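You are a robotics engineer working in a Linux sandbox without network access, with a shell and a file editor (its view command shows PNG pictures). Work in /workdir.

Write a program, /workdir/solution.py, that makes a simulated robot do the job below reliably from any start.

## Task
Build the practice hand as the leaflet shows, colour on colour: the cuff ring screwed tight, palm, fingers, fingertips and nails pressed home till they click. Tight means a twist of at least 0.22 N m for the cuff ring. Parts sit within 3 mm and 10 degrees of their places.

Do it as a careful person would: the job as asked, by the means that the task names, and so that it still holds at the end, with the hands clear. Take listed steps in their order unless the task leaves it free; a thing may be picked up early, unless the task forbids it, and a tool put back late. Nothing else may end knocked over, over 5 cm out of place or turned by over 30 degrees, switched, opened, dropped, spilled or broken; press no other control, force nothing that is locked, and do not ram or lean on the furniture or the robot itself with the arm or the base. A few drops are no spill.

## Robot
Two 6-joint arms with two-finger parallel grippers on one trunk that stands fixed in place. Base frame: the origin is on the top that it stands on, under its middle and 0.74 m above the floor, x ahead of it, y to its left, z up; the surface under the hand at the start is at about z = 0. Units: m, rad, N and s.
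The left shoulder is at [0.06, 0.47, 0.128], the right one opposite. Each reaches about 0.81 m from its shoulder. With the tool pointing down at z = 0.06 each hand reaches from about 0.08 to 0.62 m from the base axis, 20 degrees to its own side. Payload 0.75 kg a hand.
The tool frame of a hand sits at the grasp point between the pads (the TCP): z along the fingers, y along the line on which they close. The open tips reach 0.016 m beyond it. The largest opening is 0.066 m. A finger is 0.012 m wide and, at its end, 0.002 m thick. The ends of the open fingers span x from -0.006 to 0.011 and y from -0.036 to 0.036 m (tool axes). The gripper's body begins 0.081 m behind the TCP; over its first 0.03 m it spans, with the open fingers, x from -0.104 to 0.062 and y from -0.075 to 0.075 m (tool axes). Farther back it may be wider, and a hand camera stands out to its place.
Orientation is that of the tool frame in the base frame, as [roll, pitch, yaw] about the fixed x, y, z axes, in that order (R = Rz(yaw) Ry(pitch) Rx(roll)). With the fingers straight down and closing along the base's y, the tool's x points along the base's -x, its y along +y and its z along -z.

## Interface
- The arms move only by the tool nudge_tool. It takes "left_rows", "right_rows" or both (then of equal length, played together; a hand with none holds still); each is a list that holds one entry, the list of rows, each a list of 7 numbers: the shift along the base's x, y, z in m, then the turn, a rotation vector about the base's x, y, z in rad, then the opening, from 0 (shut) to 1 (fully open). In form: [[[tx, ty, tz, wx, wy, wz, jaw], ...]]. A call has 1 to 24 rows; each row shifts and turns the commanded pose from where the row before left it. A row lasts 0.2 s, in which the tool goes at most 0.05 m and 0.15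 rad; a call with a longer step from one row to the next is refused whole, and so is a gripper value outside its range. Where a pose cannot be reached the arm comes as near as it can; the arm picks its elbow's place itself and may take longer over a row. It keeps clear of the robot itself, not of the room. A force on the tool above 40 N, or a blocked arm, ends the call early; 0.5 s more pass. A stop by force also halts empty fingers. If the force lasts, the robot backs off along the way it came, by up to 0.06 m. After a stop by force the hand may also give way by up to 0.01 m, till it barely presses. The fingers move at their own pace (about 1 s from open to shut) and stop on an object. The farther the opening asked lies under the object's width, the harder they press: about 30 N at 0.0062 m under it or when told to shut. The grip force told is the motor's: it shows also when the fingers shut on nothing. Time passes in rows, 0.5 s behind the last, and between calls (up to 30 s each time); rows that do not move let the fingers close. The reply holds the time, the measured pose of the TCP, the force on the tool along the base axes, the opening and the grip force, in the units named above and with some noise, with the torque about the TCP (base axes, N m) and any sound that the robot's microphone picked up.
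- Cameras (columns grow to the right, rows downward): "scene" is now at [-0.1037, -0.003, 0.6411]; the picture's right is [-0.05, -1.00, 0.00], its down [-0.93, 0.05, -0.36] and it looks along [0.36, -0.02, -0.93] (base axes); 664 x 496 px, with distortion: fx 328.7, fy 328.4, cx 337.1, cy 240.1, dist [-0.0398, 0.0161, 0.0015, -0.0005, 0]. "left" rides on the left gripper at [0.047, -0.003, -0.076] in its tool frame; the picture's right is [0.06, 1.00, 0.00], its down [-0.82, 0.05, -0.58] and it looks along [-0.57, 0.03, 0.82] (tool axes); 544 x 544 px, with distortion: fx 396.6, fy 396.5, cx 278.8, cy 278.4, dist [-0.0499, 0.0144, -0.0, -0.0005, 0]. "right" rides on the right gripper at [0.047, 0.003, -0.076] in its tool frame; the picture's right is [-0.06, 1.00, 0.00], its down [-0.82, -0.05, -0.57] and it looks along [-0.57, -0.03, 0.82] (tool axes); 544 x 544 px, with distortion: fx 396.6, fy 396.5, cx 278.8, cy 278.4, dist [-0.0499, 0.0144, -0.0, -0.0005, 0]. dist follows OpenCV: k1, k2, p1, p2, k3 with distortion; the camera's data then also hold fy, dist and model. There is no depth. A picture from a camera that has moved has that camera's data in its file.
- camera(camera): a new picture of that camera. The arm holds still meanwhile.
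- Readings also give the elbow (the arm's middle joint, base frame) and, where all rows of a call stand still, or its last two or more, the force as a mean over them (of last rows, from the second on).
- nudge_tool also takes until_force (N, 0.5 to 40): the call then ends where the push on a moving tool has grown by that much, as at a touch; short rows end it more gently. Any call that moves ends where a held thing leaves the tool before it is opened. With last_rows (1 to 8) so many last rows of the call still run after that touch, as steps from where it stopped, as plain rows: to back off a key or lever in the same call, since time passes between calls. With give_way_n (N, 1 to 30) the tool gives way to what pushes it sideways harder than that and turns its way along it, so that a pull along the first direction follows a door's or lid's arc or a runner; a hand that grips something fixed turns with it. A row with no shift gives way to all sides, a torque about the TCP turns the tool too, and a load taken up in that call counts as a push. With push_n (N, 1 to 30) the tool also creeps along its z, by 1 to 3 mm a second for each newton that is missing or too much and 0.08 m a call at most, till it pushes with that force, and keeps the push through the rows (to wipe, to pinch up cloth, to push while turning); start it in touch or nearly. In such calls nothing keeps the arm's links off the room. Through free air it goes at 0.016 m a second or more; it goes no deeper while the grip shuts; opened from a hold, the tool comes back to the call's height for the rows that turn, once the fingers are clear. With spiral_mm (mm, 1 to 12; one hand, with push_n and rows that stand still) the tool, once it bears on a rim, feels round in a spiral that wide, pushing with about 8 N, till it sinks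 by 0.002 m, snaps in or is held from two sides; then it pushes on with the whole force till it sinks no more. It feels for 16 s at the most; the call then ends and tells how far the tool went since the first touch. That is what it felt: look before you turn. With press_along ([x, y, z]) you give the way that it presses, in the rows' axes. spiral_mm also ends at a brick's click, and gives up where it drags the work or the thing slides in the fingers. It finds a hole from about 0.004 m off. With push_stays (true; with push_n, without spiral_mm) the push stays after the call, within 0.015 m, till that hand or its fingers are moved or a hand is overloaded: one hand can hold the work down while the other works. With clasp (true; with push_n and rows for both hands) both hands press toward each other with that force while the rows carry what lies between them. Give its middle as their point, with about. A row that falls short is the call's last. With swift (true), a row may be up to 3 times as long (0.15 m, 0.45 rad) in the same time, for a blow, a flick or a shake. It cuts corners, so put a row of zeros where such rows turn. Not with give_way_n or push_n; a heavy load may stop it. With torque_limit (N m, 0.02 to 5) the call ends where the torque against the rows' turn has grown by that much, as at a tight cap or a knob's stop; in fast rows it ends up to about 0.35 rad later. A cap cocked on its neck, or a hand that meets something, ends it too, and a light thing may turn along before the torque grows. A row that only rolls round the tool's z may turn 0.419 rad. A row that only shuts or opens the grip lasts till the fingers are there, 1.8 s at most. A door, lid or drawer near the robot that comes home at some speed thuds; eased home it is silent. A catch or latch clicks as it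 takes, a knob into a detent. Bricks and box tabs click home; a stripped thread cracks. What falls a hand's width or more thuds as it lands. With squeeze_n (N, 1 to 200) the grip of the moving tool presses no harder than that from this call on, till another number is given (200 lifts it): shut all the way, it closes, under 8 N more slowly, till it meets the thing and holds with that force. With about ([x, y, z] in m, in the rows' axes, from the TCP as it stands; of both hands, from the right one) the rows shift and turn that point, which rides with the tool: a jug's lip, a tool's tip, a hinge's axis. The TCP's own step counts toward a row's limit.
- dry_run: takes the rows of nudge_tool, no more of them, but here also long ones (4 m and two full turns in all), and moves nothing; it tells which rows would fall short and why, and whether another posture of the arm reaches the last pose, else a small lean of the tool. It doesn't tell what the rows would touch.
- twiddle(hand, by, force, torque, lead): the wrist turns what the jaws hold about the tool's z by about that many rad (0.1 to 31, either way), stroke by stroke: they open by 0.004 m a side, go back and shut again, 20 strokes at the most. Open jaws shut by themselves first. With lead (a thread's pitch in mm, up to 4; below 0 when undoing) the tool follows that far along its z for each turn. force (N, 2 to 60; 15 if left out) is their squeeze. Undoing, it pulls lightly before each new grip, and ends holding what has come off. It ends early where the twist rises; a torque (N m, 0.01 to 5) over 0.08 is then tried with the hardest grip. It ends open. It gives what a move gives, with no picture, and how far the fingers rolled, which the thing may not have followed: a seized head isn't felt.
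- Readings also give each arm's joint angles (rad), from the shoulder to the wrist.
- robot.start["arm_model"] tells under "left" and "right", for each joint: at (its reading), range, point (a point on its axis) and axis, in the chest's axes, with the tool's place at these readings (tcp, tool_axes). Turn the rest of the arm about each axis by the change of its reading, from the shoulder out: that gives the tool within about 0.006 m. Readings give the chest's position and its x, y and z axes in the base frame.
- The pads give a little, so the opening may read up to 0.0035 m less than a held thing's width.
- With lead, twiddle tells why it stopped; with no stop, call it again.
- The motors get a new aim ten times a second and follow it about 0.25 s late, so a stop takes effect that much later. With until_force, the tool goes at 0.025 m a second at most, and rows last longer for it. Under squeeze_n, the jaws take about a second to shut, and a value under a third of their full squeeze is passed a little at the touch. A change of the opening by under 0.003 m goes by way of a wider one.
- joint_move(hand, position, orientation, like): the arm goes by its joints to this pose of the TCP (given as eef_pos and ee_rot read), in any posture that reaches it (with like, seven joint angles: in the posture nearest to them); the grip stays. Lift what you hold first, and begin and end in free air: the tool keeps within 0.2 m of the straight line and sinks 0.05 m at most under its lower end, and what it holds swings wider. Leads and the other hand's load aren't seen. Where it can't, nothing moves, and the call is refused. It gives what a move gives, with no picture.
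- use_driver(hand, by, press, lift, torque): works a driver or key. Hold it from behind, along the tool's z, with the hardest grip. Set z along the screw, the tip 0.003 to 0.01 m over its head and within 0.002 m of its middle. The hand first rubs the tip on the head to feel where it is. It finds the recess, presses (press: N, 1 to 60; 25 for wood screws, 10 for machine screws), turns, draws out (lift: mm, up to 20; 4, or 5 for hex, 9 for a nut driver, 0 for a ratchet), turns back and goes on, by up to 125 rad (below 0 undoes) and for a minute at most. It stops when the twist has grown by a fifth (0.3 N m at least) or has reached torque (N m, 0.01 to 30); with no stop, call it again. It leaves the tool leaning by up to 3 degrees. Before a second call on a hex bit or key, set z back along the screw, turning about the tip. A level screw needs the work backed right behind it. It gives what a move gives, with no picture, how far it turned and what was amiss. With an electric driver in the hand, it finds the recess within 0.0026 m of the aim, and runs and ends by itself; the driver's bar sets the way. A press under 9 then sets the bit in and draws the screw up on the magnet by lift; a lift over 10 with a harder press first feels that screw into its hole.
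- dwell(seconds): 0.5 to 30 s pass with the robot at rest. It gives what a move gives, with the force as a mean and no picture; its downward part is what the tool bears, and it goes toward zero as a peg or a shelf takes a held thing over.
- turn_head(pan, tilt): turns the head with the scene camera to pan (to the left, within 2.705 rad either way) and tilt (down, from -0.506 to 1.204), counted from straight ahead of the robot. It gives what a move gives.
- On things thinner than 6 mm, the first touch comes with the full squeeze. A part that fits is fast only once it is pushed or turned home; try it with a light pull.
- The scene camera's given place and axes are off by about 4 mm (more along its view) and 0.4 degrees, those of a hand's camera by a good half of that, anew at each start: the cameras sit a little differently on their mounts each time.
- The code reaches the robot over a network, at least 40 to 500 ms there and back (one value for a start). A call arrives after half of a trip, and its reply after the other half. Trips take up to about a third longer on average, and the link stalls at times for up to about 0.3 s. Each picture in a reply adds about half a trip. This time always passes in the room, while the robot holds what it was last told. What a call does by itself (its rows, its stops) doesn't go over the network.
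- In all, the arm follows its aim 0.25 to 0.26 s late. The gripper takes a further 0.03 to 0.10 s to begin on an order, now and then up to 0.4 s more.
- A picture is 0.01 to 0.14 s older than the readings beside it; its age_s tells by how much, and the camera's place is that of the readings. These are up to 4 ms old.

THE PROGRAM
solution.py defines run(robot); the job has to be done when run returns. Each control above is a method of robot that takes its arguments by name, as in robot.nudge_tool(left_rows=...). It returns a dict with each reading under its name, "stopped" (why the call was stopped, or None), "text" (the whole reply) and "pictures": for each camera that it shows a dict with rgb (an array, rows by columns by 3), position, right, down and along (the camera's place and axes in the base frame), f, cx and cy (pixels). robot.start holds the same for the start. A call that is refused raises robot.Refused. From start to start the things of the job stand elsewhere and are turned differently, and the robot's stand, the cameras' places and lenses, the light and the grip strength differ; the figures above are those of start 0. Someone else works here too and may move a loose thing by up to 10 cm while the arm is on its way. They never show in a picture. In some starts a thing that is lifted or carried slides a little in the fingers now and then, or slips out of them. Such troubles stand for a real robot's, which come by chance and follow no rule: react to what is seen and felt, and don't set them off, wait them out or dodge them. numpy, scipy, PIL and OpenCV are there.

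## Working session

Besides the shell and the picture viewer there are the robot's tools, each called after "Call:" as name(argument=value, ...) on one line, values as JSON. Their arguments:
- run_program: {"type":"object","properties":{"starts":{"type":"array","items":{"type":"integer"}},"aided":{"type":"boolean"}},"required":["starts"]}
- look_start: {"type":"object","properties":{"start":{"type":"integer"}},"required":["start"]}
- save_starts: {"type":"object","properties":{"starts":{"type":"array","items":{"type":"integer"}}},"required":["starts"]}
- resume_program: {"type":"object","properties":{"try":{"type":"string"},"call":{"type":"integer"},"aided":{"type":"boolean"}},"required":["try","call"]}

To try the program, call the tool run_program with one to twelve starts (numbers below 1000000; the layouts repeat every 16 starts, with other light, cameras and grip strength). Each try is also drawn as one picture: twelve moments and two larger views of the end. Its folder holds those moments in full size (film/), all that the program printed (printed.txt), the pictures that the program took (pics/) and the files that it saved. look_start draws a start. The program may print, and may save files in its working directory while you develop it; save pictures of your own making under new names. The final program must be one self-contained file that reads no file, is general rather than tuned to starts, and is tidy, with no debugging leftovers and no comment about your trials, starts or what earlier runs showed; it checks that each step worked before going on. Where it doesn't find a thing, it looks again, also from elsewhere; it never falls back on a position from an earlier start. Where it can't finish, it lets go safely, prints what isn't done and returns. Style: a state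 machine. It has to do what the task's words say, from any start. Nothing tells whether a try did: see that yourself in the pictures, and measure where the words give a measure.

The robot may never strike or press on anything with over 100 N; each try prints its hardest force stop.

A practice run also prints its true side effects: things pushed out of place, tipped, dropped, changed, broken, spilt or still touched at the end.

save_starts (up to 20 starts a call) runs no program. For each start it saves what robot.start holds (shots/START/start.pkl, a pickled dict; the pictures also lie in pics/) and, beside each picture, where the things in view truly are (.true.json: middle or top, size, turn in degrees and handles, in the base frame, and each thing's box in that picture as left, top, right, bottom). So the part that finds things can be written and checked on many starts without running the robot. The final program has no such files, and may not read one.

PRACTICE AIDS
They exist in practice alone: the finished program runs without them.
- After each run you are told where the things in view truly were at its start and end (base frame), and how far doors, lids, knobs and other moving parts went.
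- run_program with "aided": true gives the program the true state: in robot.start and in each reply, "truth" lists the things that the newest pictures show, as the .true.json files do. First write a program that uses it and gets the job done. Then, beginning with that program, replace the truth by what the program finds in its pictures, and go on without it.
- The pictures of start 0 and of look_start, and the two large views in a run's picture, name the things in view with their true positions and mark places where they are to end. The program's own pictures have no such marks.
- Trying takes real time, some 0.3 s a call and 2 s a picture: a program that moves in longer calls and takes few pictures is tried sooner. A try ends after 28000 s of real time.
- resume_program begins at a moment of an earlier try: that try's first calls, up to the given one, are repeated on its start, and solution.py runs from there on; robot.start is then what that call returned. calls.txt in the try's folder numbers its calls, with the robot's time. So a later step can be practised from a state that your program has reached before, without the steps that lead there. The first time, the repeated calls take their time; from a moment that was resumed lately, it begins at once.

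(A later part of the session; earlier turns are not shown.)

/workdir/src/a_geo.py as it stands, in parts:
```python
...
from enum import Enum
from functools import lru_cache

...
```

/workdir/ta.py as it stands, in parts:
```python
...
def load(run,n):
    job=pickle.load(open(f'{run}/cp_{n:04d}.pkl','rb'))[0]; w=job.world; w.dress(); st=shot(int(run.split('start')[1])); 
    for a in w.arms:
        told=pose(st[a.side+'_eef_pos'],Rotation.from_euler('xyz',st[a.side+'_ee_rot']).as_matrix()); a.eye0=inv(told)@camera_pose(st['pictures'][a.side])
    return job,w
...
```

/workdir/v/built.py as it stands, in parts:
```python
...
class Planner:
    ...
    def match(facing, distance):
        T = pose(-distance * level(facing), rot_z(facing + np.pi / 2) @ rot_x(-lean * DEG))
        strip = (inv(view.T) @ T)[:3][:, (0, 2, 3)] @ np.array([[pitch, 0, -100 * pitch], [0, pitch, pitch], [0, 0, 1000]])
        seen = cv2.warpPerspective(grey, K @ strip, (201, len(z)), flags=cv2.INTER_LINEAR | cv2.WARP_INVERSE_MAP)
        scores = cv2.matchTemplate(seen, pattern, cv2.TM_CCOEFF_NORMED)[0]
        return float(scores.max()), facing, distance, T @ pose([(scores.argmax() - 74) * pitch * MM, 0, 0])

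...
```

```bash
cd /workdir; sed -i 's/^from functools import lru_cache/from functools import lru_cache\nfrom itertools import product/' src/a_geo.py; cat src/h_find.py
```

```text
# ---------------------------------------------------------------- finding things

# The leaflet's dark prints: middle and half sizes (mm, from the middle of its lower edge), and darkness.
PRINTS = [(107, 46, 34, 34, 1.0), (-154, 217, 46, 21, 0.9), (-102, 50, 14, 30, 0.6), (-101, 19, 17, 8, 1.0),
          (-88, 287, 115, 10, 0.55), (50, 198, 38, 13, 0.5), (50, 231, 19, 11, 0.6), (-52, 193, 28, 9, 0.45),
          (-52, 226, 11, 14, 0.5), (152, 234, 14, 14, 0.5), (154, 195, 17, 8, 0.45)]


def find_leaflet(view):
    """The leaflet's pose, and how well its prints match there."""
    wide, high, lean = DIM["leaflet"]
    pitch = 8
    x, z = np.meshgrid(np.arange(-26, 27) * pitch, np.arange(pitch, high, pitch))
    dark = sum(d * ramp(1 - np.hypot((x - x0) / a, (z - z0) / b), pitch / b) for x0, z0, a, b, d in PRINTS)
    pattern = cv2.GaussianBlur(-dark.astype(np.float32), (0, 0), 0.8)
    K = np.array([[view.f[0], 0, view.centre[0]], [0, view.f[1], view.centre[1]], [0, 0, 1]])
    grey = view.rgb.mean(-1) + 20
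    grey = grey / cv2.morphologyEx(grey, cv2.MORPH_CLOSE, np.ones((41, 41), np.uint8))
    grey = cv2.undistort(cv2.GaussianBlur(grey - 1, (0, 0), 2), K, view.dist)

    def match(facing, distance):
        T = pose(-distance * level(facing), rot_z(facing + np.pi / 2) @ rot_x(-lean * DEG))
        strip = (inv(view.T) @ T)[:3][:, (0, 2, 3)] @ np.array([[pitch, 0, -100 * pitch], [0, pitch, pitch], [0, 0, 1000]])
        seen = cv2.warpPerspective(grey, K @ strip, (201, len(z)), flags=cv2.INTER_LINEAR | cv2.WARP_INVERSE_MAP)
        scores = cv2.matchTemplate(seen, pattern, cv2.TM_CCOEFF_NORMED)[0]
        return float(scores.max()), facing, distance, T @ pose([(scores.argmax() - 74) * pitch * MM, 0, 0])

    best = max((match(a, d) for a in np.arange(0, 360, 4) * DEG for d in np.arange(0.0, 0.7, 0.012)), key=lambda m: m[0])
    best = max((match(best[1] + a, best[2] + d) for a in np.arange(-4, 5) * DEG for d in np.arange(-6, 7) * 0.003),
               key=lambda m: m[0])
    return best[3], best[0]


CELL = 0.002
GROUND = np.stack(np.meshgrid(np.arange(-0.12, 0.62, CELL), np.arange(-0.62, 0.62, CELL), indexing="ij"), -1)


def from_above(view, image, z):
    points = np.concatenate([GROUND, np.full(GROUND.shape[:2] + (1,), z)], -1)
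    uv = view.project(points.reshape(-1, 3)).reshape(GROUND.shape).astype(np.float32)
    return cv2.remap(image.astype(np.float32), uv, None, cv2.INTER_LINEAR)


def find_slabs(view, world):
    """The poses of the base and of the two boards: dark shapes on the pale table, clear of the robot's feet."""
    dark = 2 * from_above(view, view.mask(DARK), 0.011) - 1
    for T, _, radius in furniture(world)[2:]:
        dark[norm(GROUND - T[:2, 3]) < 0.88 * radius] = -0.2
    patch = np.stack(np.meshgrid(*[np.arange(-78, 79) * CELL] * 2, indexing="ij"), -1)
    found = []
    for half, radius in [(np.array(DIM["board"][:2]) * MM / 2, 0)] * 2 + [(np.zeros(2), DIM["base"][0] * MM)]:
        def gap_to(points, turn):
            return outside(*np.moveaxis(np.abs(points @ rot_z(turn)[:2, :2]) - half, -1, 0)) - radius

        best = (-9,)
        for turn in np.arange(0, 180, 180 if radius else 4) * DEG:
            d = gap_to(patch, turn)
            inside, around = (d < 0) & (d > -0.03), (d > 0.002) & (d < 0.014)
            pattern = (inside / inside.sum() - around / around.sum()).astype(np.float32)
            scores = cv2.filter2D(dark, -1, pattern, borderType=cv2.BORDER_CONSTANT) / 2
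            at = np.unravel_index(scores.argmax(), scores.shape)
            best = max(best, (scores[at], turn, at))
        score, turn, at = best
        dark[gap_to(GROUND - GROUND[at], turn) < 0.002] = -1
        found.append((pose([*GROUND[at], 0], rot_z(turn)), score))
    return found


def tell_boards(view, poses):
    """The poses of the nail board and the finger board; the first is the one that has a side without pegs."""
    specks = cv2.morphologyEx(view.rgb.min(-1), cv2.MORPH_TOPHAT, np.ones((11, 11), np.uint8))
    specks = cv2.dilate(specks, np.ones((5, 5), np.uint8))
    pitch, row = DIM["finger board"]
    pegs = np.array([(k * pitch, row, 14) for k in range(-2, 3)]) * MM

    def dotted(T):
        u, v = np.clip(view.project(carry(T, pegs)), 0, view.size - 1).round().astype(int).T
        return np.median(specks[v, u])

    options = [(a @ pose(turn=rot_z(turn)), b) for a, b in (poses, poses[::-1]) for turn in (0, np.pi)]
    return min(options, key=lambda option: dotted(option[0]))


Blob = namedtuple("Blob", "pixels size length point")


def painted(view, things):
    """Where these things cover the picture."""
    return Drawing(view, things).ranks > 0 if things else np.zeros(view.size[::-1], bool)


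def find_blobs(view, known):
    """Colourful patches on the table that no known thing explains: with their sizes in metres."""
    _, strength, light = traits(view.rgb)
    thin = cv2.morphologyEx(light, cv2.MORPH_BLACKHAT, np.ones((9, 9), np.uint8)) > 0.25
    mask = (view.mask(SKIN) > 0.5) | (strength > np.where(thin, 0.16, 0.28)) & (light > 0.06)
    explained = cv2.dilate(painted(view, known).astype(np.uint8), np.ones((5, 5), np.uint8))
    mask = cv2.morphologyEx((mask & (explained == 0)).astype(np.uint8), cv2.MORPH_OPEN, np.ones((2, 2), np.uint8))
    count, labels, stats, middles = cv2.connectedComponentsWithStats(mask)
    blobs = []
    for k in np.nonzero(stats[1:, 4] >= 12)[0] + 1:
        point = view.on_plane(middles[k], 0.02)[0]
        grain = carry(inv(view.T), point)[2] / view.f[0]
        size = np.sqrt(stats[k, 4]) * grain
        if 0.008 < size < 0.12 and -0.1 < point[0] < 0.58 and abs(point[1]) < 0.52:
            blob = (labels == k).astype(np.uint8)
            around = cv2.dilate(blob, np.ones((13, 13), np.uint8)) > cv2.dilate(blob, np.ones((5, 5), np.uint8))
            if np.percentile(strength[around], 65) < 0.55 * np.median(strength[blob > 0]):
                pixels = np.argwhere(blob)[:, ::-1].astype(np.int32)
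                blobs.append(Blob(pixels, size, 2 * cv2.minEnclosingCircle(pixels)[1] * grain, point))
    return blobs


Guess = namedtuple("Guess", "score name T evidence")
SPINS = np.arange(8) * 45 * DEG
SMALLEST = dict(wrist=0.027, ring=0.009, palm=0.045, finger=0.012, tip=0.012, nail=0.008)    # of a part's blob


@lru_cache(None)
def rests_of(name):
    """The turns in which a part can rest, by kind of rest; those of one kind look nearly alike."""
    shape, kind = shape_of(name), kind_of(name)
    facets = ConvexHull(shape.points).equations

    def lying(side):
        way = level(side)
        reach = -(facets[:, :3] @ shape.middle + facets[:, 3]) / np.maximum(facets[:, :3] @ way, 1e-6)
        up = -facets[reach.argmin(), :3]
        across = np.cross(up, UP) / norm(np.cross(up, UP))
        return np.array([np.cross(across, up), across, up])

    headings = rot_z(np.arange(0, 360, 15) * DEG)
    if kind == "ring":
        return [[np.eye(3)]]
    if kind == "base":
        return [list(rot_z(SPINS))]
    if kind in ("palm", "nail"):
        flat = [[turn @ lying(side)] for side in (-np.pi / 2, np.pi / 2) for turn in headings]
        return flat + [[turn] for turn in headings if kind == "palm"]
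    rolls = [lying(side) for side in SPINS]
    return [list(rot_z(SPINS))] + [[turn @ roll for roll in rolls] for turn in headings]


def ground_under(world, point):
    """The height of the board, of the base's plate or of the table."""
    for name in ("nail board", "finger board", "base"):
        if name in world.things:
            block = world[name].shape.blocks[0]
            x, y = np.abs(carry(inv(world[name].place), point)[:2]) - block[3:5] + block[6]
            if outside(x, y) < block[6]:
                return 2 * block[5]
    return 0.0


def resting(world, view, shape, turn, pixel):
    """The pose in which a part so turned rests with its middle behind this pixel."""
    high = -((shape.points - shape.middle) @ turn[2]).min()
    ground = ground_under(world, view.on_plane(pixel, high + DIM["board"][2] * MM)[0])
    return pose(view.on_plane(pixel, high + ground)[0] - turn @ shape.middle, turn)


def overlap(view, bodies, body):
    """How well the body's colours cover the same in the picture, and stop at its outline."""
    drawing = Drawing(view, bodies)
    owner, stuff = drawing.body[drawing.ranks], drawing.stuff[drawing.ranks]
    own = owner == bodies.index(body)
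    near = (cv2.dilate(own.astype(np.uint8), np.ones((25, 25), np.uint8)) > 0) & (own | (stuff != SKIN)) & (stuff != JAW)
    shares = []
    for kinds in ((SKIN,), (RED, YELLOW, GREEN, BLUE, PURPLE), (GOLD,)):
        drawn = {kind: (own & (stuff == kind))[near] for kind in kinds}
        pairs = [(is_kind, view.mask(kind)[near]) for kind, is_kind in drawn.items() if is_kind.any()]
        if pairs:
            shares.append(sum(seen[is_kind].sum() for is_kind, seen in pairs)
                          / sum(np.maximum(is_kind, seen).sum() for is_kind, seen in pairs))
    return np.mean(shares) if shares else 0.0


def try_poses(view, around, name, poses, shape=None):
    """Fits a part to the picture from each of these poses."""
    guesses = []
    for T in poses:
        upright = tilt_of(T) < 0.2
        thing = Body(shape or shape_of(name), T)
        spread = [0.008, 0.008, 0.0015] + ([1 * DEG, 1 * DEG, 20 * DEG] if upright else [12 * DEG] * 3)
        fit(view, around + [thing], [view.carrier, thing], covariance([1e-6] * 6 + spread), (9, 6, 4, 3, 2, 2))
        score = thing.match * (thing.seen > 15)
        guesses.append(Guess(score + 0.3 * overlap(view, around + [thing], thing), name, thing.T,
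                             (thing.match - 0.35) * thing.seen))
    return guesses


def recognise(world, view, around, blob, names):
    """Which of the named parts the blob is and how it rests, or None."""
    pixel, rough = blob.pixels.mean(0), []
    area = np.zeros(view.size[::-1], np.uint8)
    area[tuple(blob.pixels.T[::-1])] = 1
    area = cv2.dilate(area, np.ones((7, 7), np.uint8)) > 0
    for name in names:
        shape, (colour, _, kind) = shape_of(name), name.rpartition(" ")
        length = (shape.high - shape.low).max()
        mark = PAINT[colour] if colour else GOLD if kind == "ring" else SKIN
        if blob.size < SMALLEST[kind] or blob.size > 1.7 * length or view.mask(mark)[area].sum() < 8:
            continue
        reach = int(25 + 0.5 * abs(length - blob.length) * np.sqrt(len(blob.pixels)) / blob.size)
        for turns in rests_of(name):
            thing = Body(shape, resting(world, view, shape, turns[0], pixel))
            shift, score = slide(view, around + [thing], [thing], min(reach, 100))
            rough.append((score, name, [resting(world, view, shape, turn, pixel + shift) for turn in turns]))
    rough.sort(key=lambda entry: -entry[0])
    tried = [entry for k, entry in enumerate(rough) if k < 3 or k < 60 and len(entry[2]) > 1 and tilt_of(entry[2][0]) < 0.2]
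    guesses = [guess for score, name, poses in tried if score > 0.5 * rough[0][0]
               for guess in try_poses(view, around, name, poses)]
    return max(guesses, key=lambda guess: guess.score, default=None)


def respin(world, view, thing):
    """The thing's pose if the picture shows it turned about its own axis, else None."""
    middle = pose(thing.shape.middle * (1, 1, 0))
    poses = thing.place @ middle @ pose(turn=rot_z(SPINS)) @ inv(middle)
    guesses = try_poses(view, world.backdrop(view, [thing]), thing.name, poses, thing.shape)
    as_thought = [guess.evidence for guess in guesses if norm(gap(guess.T, thing.place)[3:]) < 12 * DEG]
    best = max(guesses, key=lambda guess: guess.evidence)
    return best.T if best.evidence > max(as_thought + [10]) + 3 else None


def recheck(world, view, thing, spread):
    """Looks at a loose part whose spin may be mistaken. Whether it shows, and whether the spin was right."""
    shows, turned = world.look(view, [thing]), None
    if thing.kind in ("base", "wrist", "finger", "tip") and world.riders(thing) == [thing] and thing.on is None:
        turned = respin(world, view, thing)
    if turned is None or norm(carry(turned, thing.shape.middle) - thing.middle) > 0.01:
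        return shows, True
    spin = heading((inv(thing.place) @ turned)[:3, 0])
    middle = pose(thing.shape.middle * (1, 1, 0))
    world.put(thing.name, thing.T @ middle @ pose(turn=rot_z(spin)) @ inv(middle), spread)
    return world.look(view, [thing]), False


# Spreads of a held part's pose, along and about the tool's axes.
GRIPPED = np.array([0.0006, 0.001, 0.0006, 2 * DEG, 2 * DEG, 2 * DEG])
PINCHED = np.array([0.0006, 0.0015, 0.0008, 3 * DEG, 2 * DEG, 4 * DEG])      # a nail, which the jaws may turn a little
CREPT = np.array([0.0005, 0.0001, 0.0005, 0.3 * DEG, 1.2 * DEG, 0.5 * DEG])
OFFERED = np.array([0.001] * 3 + [0.5 * DEG, 2 * DEG, 0.5 * DEG])      # as the other hand sees it
SLID = np.array([0.003, 0.0006, 0.003, 5 * DEG, 7 * DEG, 7 * DEG])
PADS = np.array([PAD_MIDDLE, 0.0, 0.009])


def about_pads(T, spread):
    lever = np.eye(6)
    lever[:3, 3:] = np.cross(np.eye(3), T[:3, 3] - PADS).T
    return lever @ covariance(spread) @ lever.T


def slid_pose(world, view, thing):
    """The pose of a held part if it clearly sits otherwise in the jaws than thought, else None.
    A nail has too few clear edges to tell that, so there its colours must bear it out."""
    around, axis, across = world.backdrop(view, [thing]), thing.T[:3, 2], np.array([0.0, 1.0, 0.0])
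    nail = thing.kind == "nail"

    def tried(drop, turn, spread, reaches):
        body = Body(thing.shape, pose(PADS - drop * axis, rot(turn * DEG)) @ pose(-PADS) @ thing.T, thing.on)
        loose, prior = [thing.on, body], block_diag(1e-12 * np.eye(6), about_pads(body.T, spread))
        starts = [thing.on.T, body.T]
        line_up(view, around + [body], loose, prior, [body])
        fit(view, around + [body], loose, prior, reaches, starts)
        spin = abs(gap(body.T, thing.T)[3:] @ axis) / DEG
        return body.match * (body.seen > 8) + (overlap(view, around + [body], body) if nail else -0.005 * spin), body.T

    as_thought = tried(0, np.zeros(3), CREPT + (PINCHED if nail else GRIPPED / 2), (8, 6, 4, 3, 2, 2))[0]
    if as_thought > (1.15 if nail else 0.76):
        return None
    if nail:
        starts = [(drop * MM, angle * across) for drop in (0, 4, 8) for angle in (0, -12, 12, -28, 28)]
    else:
        starts = [(0, way * turn) for way in (-1, 1) for turn in (9 * np.cross(axis, across), 12 * axis)]
        starts += [(0, way * angle * across) for way in (-1, 1) for angle in (10, 20, 35, 50)[:2 if as_thought > 0.5 else 4]]
        starts += [(drop * np.ptp(thing.shape.points[:, 2]), np.zeros(3)) for drop in (0, 0.16)]
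    score, T = max((tried(*start, SLID * (0.55 if nail else 1), (14, 9, 6, 4, 3, 2, 2)[nail:]) for start in starts),
                   key=lambda entry: entry[0])
    return T if score > (max(as_thought + 0.35, 1.0) if nail else max(as_thought + 0.04, thing.least_match)) else None
```

```bash
cd /workdir; cat src/j_survey.py; cat src/i_move.py; python3 - <<'E'
import re,glob
for f in sorted(glob.glob('/workdir/runs/0[34]*/log.txt')):
    L=open(f).read().split('\n'); out=[]
    for l in L:
        m=re.match(r'    roll \d+ (\w+) by (-?\d+) q6 \S+ Tz (\S+) F \[.*, (\S+)\]',l)
        if m and m.group(2)=='2': out.append('%s/%d'%(m.group(3).replace('0.','.'),float(m.group(4))))
        elif m and m.group(1)=='False': out.append('|')
        m=re.match(r"    screw (-?\d+) (\w+) .*'base', \[.*?\], (\S+),",l)
        if m: out.append('<%s>'%m.group(3)[:-2])
    if out and '|' in out: print(f.split('/')[-2],' '.join(out)[:260])
E
```

```text
# ---------------------------------------------------------------- surveying the table

SURE = 0.75             # the score from which a part counts as recognised
ROUGHLY = np.array([0.011, 0.011, 0.0002, 0.15 * DEG, 0.15 * DEG, 3 * DEG])
IN_SLOT = np.array([0.0003, 0.0003, 0.0002, 1.5 * DEG, 1 * DEG, 2 * DEG])


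def laid(T, z):
    """T stood upright at this height."""
    return pose([T[0, 3], T[1, 3], z], rot_z(heading(T[:3, 0])))


def resting_spread(T):
    return STANDING if tilt_of(T) < 0.2 else LYING


class Survey:
    """The scene camera shows where something stands; a hand's camera then tells what it is."""

    def __init__(self, world):
        self.world, self.glances = world, []

    def missing(self, but=()):
        return [name for name in PARTS if name not in self.world.things and kind_of(name) not in but]

    def glance(self, point, distance, shun=(), **options):
        """A close look, from another side than the last looks at that spot."""
        before = [bearing for spot, bearing in self.glances if norm(spot - point) < 0.025][-2:]
        view = look_at(self.world, point, distance, shun=[*before, *shun], **options)
        self.glances.append((point, heading(view.T[:3, 2])))
        return view

    def overview(self):
        """The scene camera's picture, with the arms out of its way."""
        for arm in sorted(self.world.arms, key=lambda arm: -abs(arm.T[1, 3])):
            park(self.world, arm)
        return self.world.head.picture()

    def run(self, doubted=()):
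        """Things may be moved meanwhile, so it goes on till a new overview shows nothing new."""
        if self.world.table is None:
            self.lay_out()
        for again in range(4):
            scene = self.overview()
            if self.check(scene, () if again else doubted) and not self.missing():
                break
            self.find_nails()
            self.follow_up(lambda: self.blobs(scene))
            if again == 1:
                self.search_hand()
            if again == 2:
                self.sweep()
        self.blobs(scene)

    def lay_out(self):
        """Finds the boards, the leaflet and the base. Both arms then agree with the scene camera on the base."""
        world = self.world
        seen = self.place_boards(self.overview(), ROUGHLY)
        found = self.find_base(seen)
        scene = self.overview()
        if not found or norm(self.slabs(scene)["base"][:3, 3] - seen[:3, 3]) > 0.007:
            world.forget(world["base"])
            for arm in world.arms:
                arm.unlearn()
            raise Trouble("the base is not where the scene camera showed it")
        world.head.T = shifted(world.head.T, world["base"].place[:3, 3] - seen[:3, 3])
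        self.place_boards(scene, STANDING)
        slots = carry(world["nail board"].place, [slot_of(k)[:3, 3] for k in range(5)])
        self.follow_up(lambda: [blob for blob in self.blobs(scene) if blob.size > 0.04
                                or norm(slots - blob.point).min() > 0.03], ("nail",))
        self.align(scene)
        self.find_nails()

    def place_boards(self, scene, spread):
        T, score = find_leaflet(scene)
        if score > 0.5:
            self.world.put("leaflet", T, spread)
        slabs = self.slabs(scene)
        for name in ("nail board", "finger board"):
            self.world.put(name, slabs[name], spread)
        self.blobs(scene)
        return slabs["base"]

    def slabs(self, scene):
        first, second, base = (T for T, _ in find_slabs(scene, self.world))
        return dict(zip(("nail board", "finger board", "base"), (*tell_boards(scene, (first, second)), base)))

    def align(self, scene):
        """Corrects the scene camera by the things now known, and notes how far the table surely reaches."""
        world = self.world
        bodies = [Body(thing.shape, thing.place) for thing in world.things.values() if thing.name in PARTS + ["base"]]
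        fit(scene, bodies, [world.head], covariance([0.005] * 3 + [0.5 * DEG] * 3), (5, 4, 3, 2, 2))
        self.place_boards(scene, STANDING / 2)
        corners = [point for thing in world.things.values() for point in carry(thing.place, thing.shape.points)
                   if point[2] < 0.015] + [arm.shoulder + (0.1, 0, 0) for arm in world.arms]
        world.table = cv2.convexHull(np.array(corners, np.float32)[:, :2].copy())

    def check(self, scene, doubted):
        """Looks again at whatever does not seem to be where it was. True if nothing has moved."""
        world, slabs, calm = self.world, self.slabs(scene), True
        moved = [name for name, T in slabs.items() if norm(T[:3, 3] - world[name].place[:3, 3]) > 0.012]
        for name in set(moved) - {"base"}:
            world.put(name, slabs[name], ROUGHLY)
        self.blobs(scene)
        if ("base" in moved or world["base"] in doubted) and not self.confirm(world["base"]):
            if not self.find_base(pose(slabs["base"][:3, 3], world["base"].place[:3, :3])):
                raise Trouble("the base is not to be seen")
            return False
        things = list(world.things.values())
        drawing, colourful = Drawing(scene, things), traits(scene.rgb)[1] > 0.16
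        owner = np.where(np.isin(drawing.stuff, (WHITE, ANY)), -1, drawing.body)[drawing.ranks]
        for k, thing in enumerate(things):
            faded = (owner == k).sum() > 20 and colourful[owner == k].mean() < 0.4
            if thing.name in PARTS and thing in world.things.values() and (faded or thing in doubted) and not world.is_fast(thing):
                if not self.confirm(thing):
                    world.forget(thing)
                    calm = False
        return calm

    def confirm(self, thing):
        """Whether a close look shows the thing at about its place."""
        world = self.world
        for _ in range(3):
            view = self.glance(thing.middle, viewing_distance(thing), leave_out=world.riders(thing))
            world.belief.loosen(thing.chain()[-1], STANDING / 2)
            if recheck(world, view, thing, STANDING)[0] and (thing.kind == "nail" or thing.match > thing.least_match + 0.08):
                return True
        return False

    def find_base(self, T):
        world = self.world
        found = self.find_turn(world.put("base", T, ROUGHLY * (1, 1, 1, 1, 1, 4)), [[arm] for arm in world.arms], 0)
        world.base_home = world["base"].place[:3, 3]
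        return found

    def find_turn(self, thing, arms=(), agreed=1):
        """Looks at an upright thing from one side after another, till two looks agree on how it is turned."""
        world = self.world
        for chosen in [*arms] + [world.arms] * 4:
            try:
                view = self.glance(thing.middle, viewing_distance(thing), arms=chosen, leave_out=world.riders(thing))
            except Unreachable:
                continue
            world.belief.loosen(thing, STANDING * (0.2, 0.2, 0, 0, 0, 2))
            shows, as_thought = recheck(world, view, thing, STANDING)
            agreed = shows * (agreed * as_thought + 1)
            if agreed == 2:
                return True
        return False

    def blobs(self, view):
        """The colourful patches that nothing known explains. Until they are known they are kept clear of."""
        world = self.world
        blobs = find_blobs(view, [thing for thing in world.things.values() if thing.name in PARTS + ["leaflet"]])
        known = Obstacles([post(0, 0, 0.01, 0, 0.01)] + [block for thing in world.things.values() if thing.name in PARTS
                                                        for block in blocks_of(thing.shape, thing.place)])
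        world.strangers = [post(*blob.point[:2], *((0.025, 0, 0.06) if blob.length < 0.075 else (0.07, 0, 0.115)))
                           for blob in blobs if self.missing() or known.room(blob.point[None, None], 0, 0.05)[0] > 0.03]
        return blobs

    def follow_up(self, blobs_now, but=()):
        """Examines the blobs, the nearest first and each at most twice, till no part is missing."""
        examined = []
        while self.missing(but):
            def effort(blob):
                tries = sum(norm(point - blob.point) < 0.015 for point in examined)
                return tries + min(norm(blob.point - arm.T[:3, 3]) + 0.3 * is_parked(arm) for arm in self.world.arms)

            blob = min(blobs_now(), key=effort, default=None)
            if blob is None or effort(blob) >= 2:
                return
            examined.append(blob.point)
            try:
                self.examine(blob)
            except Unreachable:
                continue

    def examine(self, seen):
        world = self.world
        view = self.glance(seen.point + UP * 0.25 * max(seen.length - 0.05, 0), np.clip(2.2 * seen.length, 0.15, 0.24))
        world.look(view)
        around = world.backdrop(view)
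        blobs = [blob for blob in find_blobs(view, [body for body in around if body.shape.stuff[0] != DARK])
                 if norm(blob.point - seen.point) < 0.04 + blob.size]
        for blob in sorted(blobs, key=lambda blob: norm(blob.point - seen.point) - blob.size)[:2]:
            guess = recognise(world, view, around, blob, self.missing())
            if guess and guess.score > SURE and self.note(view, guess):
                return

    def note(self, view, guess):
        world, upright = self.world, tilt_of(guess.T) < 0.2
        T = laid(guess.T, ground_under(world, guess.T[:3, 3])) if upright else guess.T
        grounds = [ground_under(world, T[:3, 3] + 0.015 * level(a)) for a in SPINS]
        thing = world.put(guess.name, T, resting_spread(T) + np.eye(6)[2] * 0.6 * np.ptp(grounds))
        if not recheck(world, view, thing, resting_spread(T))[0]:
            world.forget(thing)
            return False
        if upright and thing.kind == "tip":
            self.find_turn(thing)
        return True

    def find_nails(self):
        """Looks which nail stands in each slot of the board."""
        world, board = self.world, self.world["nail board"]
        for k in [2, 1, 0, 3, 4] * 2:
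            names = [name for name in self.missing() if kind_of(name) == "nail"]
            if not names or any(norm(nail.T[:3, 3] - slot_of(k)[:3, 3]) < 0.01 for nail in world.riders(board)):
                continue
            point, along = carry(board.place @ slot_of(k), (0, 0, 0.015)), heading(board.place[:3, 0])
            view = self.glance(point, 0.15, shun=(along, along + np.pi))
            around, best = world.backdrop(view), (0.9 * SURE, None, None)
            for name in names:
                for T in slot_of(k) @ pose(turn=rot_z(np.array([0, np.pi]))):
                    nail = Body(shape_of(name, ("tab",)), board.place @ T)
                    shift, _ = slide(view, around + [nail], [nail], 60)
                    moved = shifted(nail.T, view.on_plane(view.project(point) + shift, point[2])[0] - point)
                    guess = try_poses(view, around, name, [moved], nail.shape)[0]
                    score = guess.score - (norm(guess.T[:3, 3] - nail.T[:3, 3]) / 0.04) ** 2
                    best = max(best, (score, name, T), key=lambda entry: entry[0])
            if best[1]:
                nail = world.put(best[1], best[2], IN_SLOT, board)
                world.belief.loosen(board, STANDING / 3)
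                if not world.look(view, [nail]):
                    world.forget(nail)

    def search_hand(self):
        """Looks whether a missing part sits at its place on the hand after all."""
        world = self.world
        for name in self.missing():
            parent, T = seat_of(name)
            if all(map(world.is_seated, earlier_than(name))):
                ghosts, thing = dict(world.ghosts), world.put(name, T, UNCLICKED, world[parent])
                if not self.confirm(thing):
                    world.forget(thing)
                    world.ghosts = ghosts

    def sweep(self):
        """Searches with the hands' cameras where the scene camera does not see."""
        world = self.world
        for y in (0.0, -0.16, -0.32, 0.16, 0.32):
            for x in (0.1, 0.24, 0.38):
                if not self.missing():
                    return
                try:
                    view = self.glance(np.array([x, y, 0.0]), 0.27)
                except Unreachable:
                    continue
                known = [body for body in world.backdrop(view) if body.shape.stuff[0] != DARK]
                blobs = [blob for blob in find_blobs(view, known) if norm(blob.point[:2] - (x, y)) < 0.14]
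                self.follow_up(lambda: blobs)


def viewing_distance(thing):
    return np.clip(2.2 * (thing.shape.high - thing.shape.low).max(), 0.14, 0.22)
# ---------------------------------------------------------------- getting about

SIGHT = np.array([-0.44, 0.0, 0.9])         # a line of sight between the open jaws, in the tool's frame


def travel(world, arm, goal, jaw=None):
    """Takes the arm round everything to these joint readings."""
    if leeway(goal) < -0.05:
        raise Unreachable(f"the {arm.side} arm does not reach there")
    width = arm.width if jaw is None else max(arm.width, jaw * OPENING)
    for _ in range(3):
        path = Space(world, arm, load=arm.held, at_once=True).route(arm.q, goal, width)
        if path is None:
            raise Unreachable(f"the {arm.side} arm finds no free way")
        arm.follow([q for q in path for _ in range(2)][:-1], jaw=jaw, pace=0.75)
        if np.abs(arm.q - goal).max() < 2.5 * DEG:
            return
        arm.sync()
    raise Trouble(f"the {arm.side} arm does not get where it should")


def is_parked(arm):
    return np.abs(arm.q - PARKED).max() < 0.1


def park(world, arm):
    if not is_parked(arm):
        travel(world, arm, PARKED)


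def withdraw(world, arm):
    """Opens the jaws a little and takes them back from whatever they are at."""
    if is_parked(arm):
        return
    arm.relax()
    arm.grip(loosened(arm.width))
    ways = [back_off(arm.T, 0.04), shifted(arm.T, 0.04 * UP), shifted(arm.T, -0.04 * arm.T[:3, 2])]
    strain = Space(world, arm, at_once=True).strain([np.array(ways)], [arm.width])
    if strain.min() < np.inf:
        arm.go(ways[strain.argmin()], pace=0.4)


def take_turn(world, arm):
    """One arm works at a time."""
    for other in world.arms:
        if other is not arm:
            park(world, other)


def viewpoint(world, point, distance, arms, shun=(), leave_out=()):
    """An arm and its joint readings for a clear look at the point, not from the bearings to be shunned."""
    bearing, lean, far = (a.ravel() for a in np.meshgrid(BEARINGS[::2], np.array([0, 10, 22, 35]) * DEG,
                                                         distance * np.array([1, 1.2, 1.5])))
    turn, best = leaning(bearing, lean), (np.inf, None, None)
    for arm in arms:
        space = Space(world, arm)
        eye = point - far[:, None] * (turn @ SIGHT)
        T = pose(eye - turn @ arm.eye[:3, 3], turn)
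        q = arm.joints_at(T)
        cost = (space.strain([T, shifted(T, -0.015 * UP)], [OPENING]) + 3 * np.abs(lean - 10 * DEG)
                + 5 * (far / distance - 1) + 0.8 * np.nan_to_num(sweep(q, arm.q)) + 1.5 * is_parked(arm))
        ray = np.linspace(np.broadcast_to(point, eye.shape), eye, 12, axis=1)[:, 2:]
        cost += 3 * (Space(world, arm, leave_out).room(ray, 0.012) < 0)
        for seen in shun:
            cost += 4 * np.clip(1 - np.abs(wrap(bearing - seen)) / (100 * DEG), 0, 1)
        if cost.min() < best[0]:
            best = cost.min(), arm, q[cost.argmin()]
    if best[1] is None:
        raise Unreachable("no arm can look there")
    return best[1:]


def look_at(world, point, distance, arms=None, shun=(), leave_out=()):
    shun = list(shun)
    for _ in range(3):
        arm, q = viewpoint(world, point, distance, arms or world.arms, shun, leave_out)
        try:
            take_turn(world, arm)
            travel(world, arm, q, jaw=1.0)
            return arm.picture()
        except Unreachable:
            shun.append(heading((arm.pose_at(q) @ arm.eye)[:3, 2]))
    raise Unreachable("no arm can look there")
031_start0 <15> <15> | .44/-4 .31/-5 .27/-7 .48/-3 .55/-2 .35/-4 .56/-3 .58/-2 <2>
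031_start10 <26> <25> | .38/-2 .48/0 .58/-1 <25>
031_start3 <79> <79> | .43/-1 .52/1 .61/-1 <78>
031_start5 <86> <86> | .50/1 .64/0 .63/0 <84>
031_start9 <-137> <-137> | .33/-2 .48/-2 .43/-1 .61/-2 .61/-1 <-140>
032_start10 <52> <52> | .52/-1 .59/-2 .63/-1 <50>
032_start12 <-80> <-84> | .45/5 .59/2 .64/2 <-85>
032_start14 <-43> <-44> | .44/2 .54/0 .58/0 <-45>
032_start15 <-23> <-23> | .52/1 .51/3 .47/-2 <-23>
032_start2 <1> <1> | .53/5 .45/5 .43/3 .25/-1 .34/-1 .48/1 .60/1 <1>
032_start4 <-12> <-12> | .40/0 .52/0 .58/0 <-12>
032_start6 <38> <38> <37> | .10/2 .22/1 .37/1 .37/1 .41/2 .52/2 .53/1 <37>
032_start8 <29> <29> | .48/0 .51/-1 .49/-1 <29>
040_start16 <19> <19> | .45/-2 .51/-4 .49/-4 <18>
040_start17 <43> <41> | .43/0 .54/2 .70/0 <41>
040_start21 <36> <36> | .41/-2 .59/0 .55/-1 <34>
040_start23 <14> <15> | .49/-2 .62/-2 .61/-1 <13>
040_start25 <53> <53> | .09/0 .46/0 .25/-2 .16/-2 .29/-4 .36/0 .46/0 .34/0 .21/-4 .28/-3 .30/-1 .44/0 .33/-2 .32/-1 <-13> | .47/-4 .51/-2 .46/-5 .46/-5 .40/-6 .31/-5 .32/-8 .56/-2 .41/-4 .43/-4 .40/-6 .46/-4 .33/-8 .58/-2 <-44>
040_start27 <-62> <-62> | .47/-2 .59/-2 .55/-3 <-63>
040_start29 <128> <126> | .51/-2 .56/0 .45/-3 .42/-2 .16/-6 .42/-2 .23/-5 .27/-5 .39/-3 .24/-3 .41/-4 .23/-5 .08/-8 .43/-3 <115> | .37/1 .36/0 .36/0 .43/0 .46/0 .40/0 .40/-1 .51/0 .16/0 .15/0 .20/1 .12/0 .65/1 .25/4 | .32/0 .18/0 .38/0 .46/-2 .52/-2 .57/-1 <63>
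```

```bash
cd /workdir; python3 lg.py 040_start25 60 110 | cut -c1-170 | head -30; python3 lg.py 040_start29 60 200 -b | cut -c1-170 | head -50
```

```text
  look 78 r FAIL |base m0.01 n371
  look 81 r FAIL |base m0.05 n352
  look 83 r FAIL |base m0.03 n379
#93 TURN_BASE finding the parts
    move_base left [ 5.59  0.46  0.09  0.01 -0.13 -7.98] [('base',[0.114,0.052,0.019],53,0,[0,0.038])]
#109 APPROACH the wrist l 0.3 L12 b0
#81 TURN_BASE finding the parts
the base: the base is not where it was
#91 RECOVER the base
#98 TURN_BASE the base
the base: the base is not where it was
#108 RECOVER the base
#115 TURN_BASE the base
the base: the base is not where it was
#125 RECOVER the base
#132 TURN_BASE the base
#147 TURN_BASE the base
  RESPIN 162 base [ -0.02   0.02  -0.37   0.31   0.32 104.49]
#162 TURN_BASE the base
  RESPIN 177 base [ -0.06   0.02  -0.11   0.41  -0.26 106.32]
#177 APPROACH the wrist l 0.3 L12 b180
```

```bash
cd /workdir; python3 -c "
import json; d=json.load(open('dim.json')); print(d['base'],d['ring'],d['wrist'])"; python3 lg.py 040_start17 520 740 -b | cut -c1-170 | head -60; echo; python3 lg.py 040_start23 0 1000 -b | cut -c1-170 | head -120
```

```text
[59.8, 13, 24.6, 26] [28.8, 11, 28.4, 21.1, 15] [24.3, 4, 19.9, 18.5, 19.6, 16.4, 20, 15.8, 36]
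    let_go TRUE yellow tip [-1,0,1,0] tilt 0
#537 APPROACH the red tip l 1.5 L24 b320
    let_go TRUE red tip [0,0,1,-2] tilt 0
#577 APPROACH the purple nail r 2.2 L16 b0
    let_go no truth
#610 APPROACH the blue nail r 5 L16 b0
    let_go TRUE blue nail [0,0,1,-2] tilt 1
#638 APPROACH the green nail r 1.1 L16 b0
    let_go TRUE green nail [0,0,0,-1] tilt 1
#666 APPROACH the red nail r 0.7 L16 b0
    let_go TRUE red nail [0,1,-1,0] tilt 1
the yellow nail: no hand can bring it to its place
#696 RECOVER the yellow nail
    run missing [] bad [('wrist',[-2.8,-1.2,-6.4],0,0)]
the yellow nail: no hand can bring it to its place
#703 RECOVER the yellow nail
    run missing [] bad [('wrist',[-2.8,-1.2,-6.4],0,0)]
the yellow nail: no hand can bring it to its place
#711 RECOVER the yellow nail
    run missing [] bad [('wrist',[-2.8,-1.2,-6.4],0,0)]
the yellow nail: no hand can bring it to its place
#720 RECOVER the yellow nail
    run missing [] bad [('wrist',[-2.8,-1.2,-6.4],0,0)]
the yellow nail: no hand can bring it to its place
#728 RECOVER the yellow nail
#731 FINISH the yellow nail
Not done: yellow nail

#0 READY finding the parts
  RESPIN 9 base [ -0.04  -0.09   0.04   0.06   0.01 -84.76]
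  RESPIN 26 green tip [  0.     0.04  -0.41  -0.12   0.31 172.7 ]
#96 TURN_BASE finding the parts
#112 APPROACH the wrist l 0.3 L12 b180
    let_go TRUE wrist [0,0,0,0] tilt 0
#143 APPROACH the ring r 8.4 L30 b300
    let_go TRUE ring [0,0,4,-55] tilt 0
#178 SCREW the ring
#200 SCREW the ring
#226 SCREW the ring
   [239 nudge_tool] stopped in row 6 (right hand): the torque grew by the amount asked; RESET
the ring: the ring is not where it was
#249 RECOVER the ring
#257 APPROACH the palm r 0 L0 b0
the palm: the palm does not go in
#336 RECOVER the palm
    let_go TRUE palm [-67,-241,-62,-94] tilt 0
#349 APPROACH the palm r 0 L0 b180
    let_go TRUE palm [-1,1,0,-1] tilt 0
#397 APPROACH the red finger r 1.6 L24 b180
    let_go TRUE red finger [-1,1,0,0] tilt 0
#428 APPROACH the green finger l 2.7 L-15 b200
the green finger: the green finger is not where it was
#457 RECOVER the green finger
#463 APPROACH the purple finger l 2.3 L12 b180
    let_go no truth
#493 APPROACH the blue finger l 1.2 L0 b0
    let_go TRUE blue finger [-2,1,0,0] tilt 0
#521 APPROACH the yellow finger l 1.6 L24 b0
    let_go TRUE yellow finger [-1,1,0,-1] tilt 0
#548 APPROACH the purple tip l 2.7 L24 b210
    let_go no truth
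#577 APPROACH the blue tip l 1.4 L24 b180
    let_go TRUE blue tip [-1,1,1,-2] tilt 0
#606 APPROACH the yellow tip r 3.7 L35 b80
    let_go TRUE yellow tip [-1,0,1,-1] tilt 0
#635 APPROACH the green tip l 1.2 L12 b180
  SLID 651 green tip [0.3,0.2,-0.8,4.4,0,21.8]
    let_go TRUE green tip [-2,0,1,0] tilt 0
#667 APPROACH the red tip l 2.1 L24 b310
    let_go TRUE red tip [-1,1,1,-3] tilt 0
#698 APPROACH the purple nail r 1.7 L16 b0
    let_go no truth
#726 APPROACH the blue nail r 0.4 L24 b0
    let_go TRUE blue nail [-1,1,-1,1] tilt 1
#753 APPROACH the green nail r 0.4 L24 b0
   [766 nudge_tool] heard: thud,thud stopped in row 6 (right hand): the held thing left the tool; RESET
the green nail: the right arm was stopped: stopped in row 6 (right hand): the held thing left the tool
#766 RECOVER the green nail
    run missing [] bad [('base',[0.7,2.7,-6.7],4,0),('wrist',[1.3,2.6,-6.6],0,0)]
#791 APPROACH the green nail r 11.3 L90 b270 ->(0.02,-0.00)
    touch_ground [0.1,-0.3,2.7,-0.2,0.2,0] low 0.1
#807 HAND_OVER the green nail
    let_go TRUE green nail [-1,0,0,1] tilt 1
#844 APPROACH the yellow nail r 0.4 L16 b0
    let_go TRUE yellow nail [-2,1,1,0] tilt 1
#915 APPROACH the red nail r 0.3 L16 b0
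   [928 nudge_tool] heard: thud stopped in row 8 (right hand): the held thing left the tool; RESET
the red nail: the right arm was stopped: stopped in row 8 (right hand): the held thing left the tool
#928 RECOVER the red nail
the red nail: no hand can bring it to its place
#963 RECOVER the red nail
the red nail: no hand can bring it to its place
#967 RECOVER the red nail
the red nail: no hand can bring it to its place
#975 RECOVER the red nail
the red nail: no hand can bring it to its place
#983 RECOVER the red nail
the red nail: no hand can bring it to its place
#992 RECOVER the red nail
#995 FINISH the red nail
Not done: red nail
```

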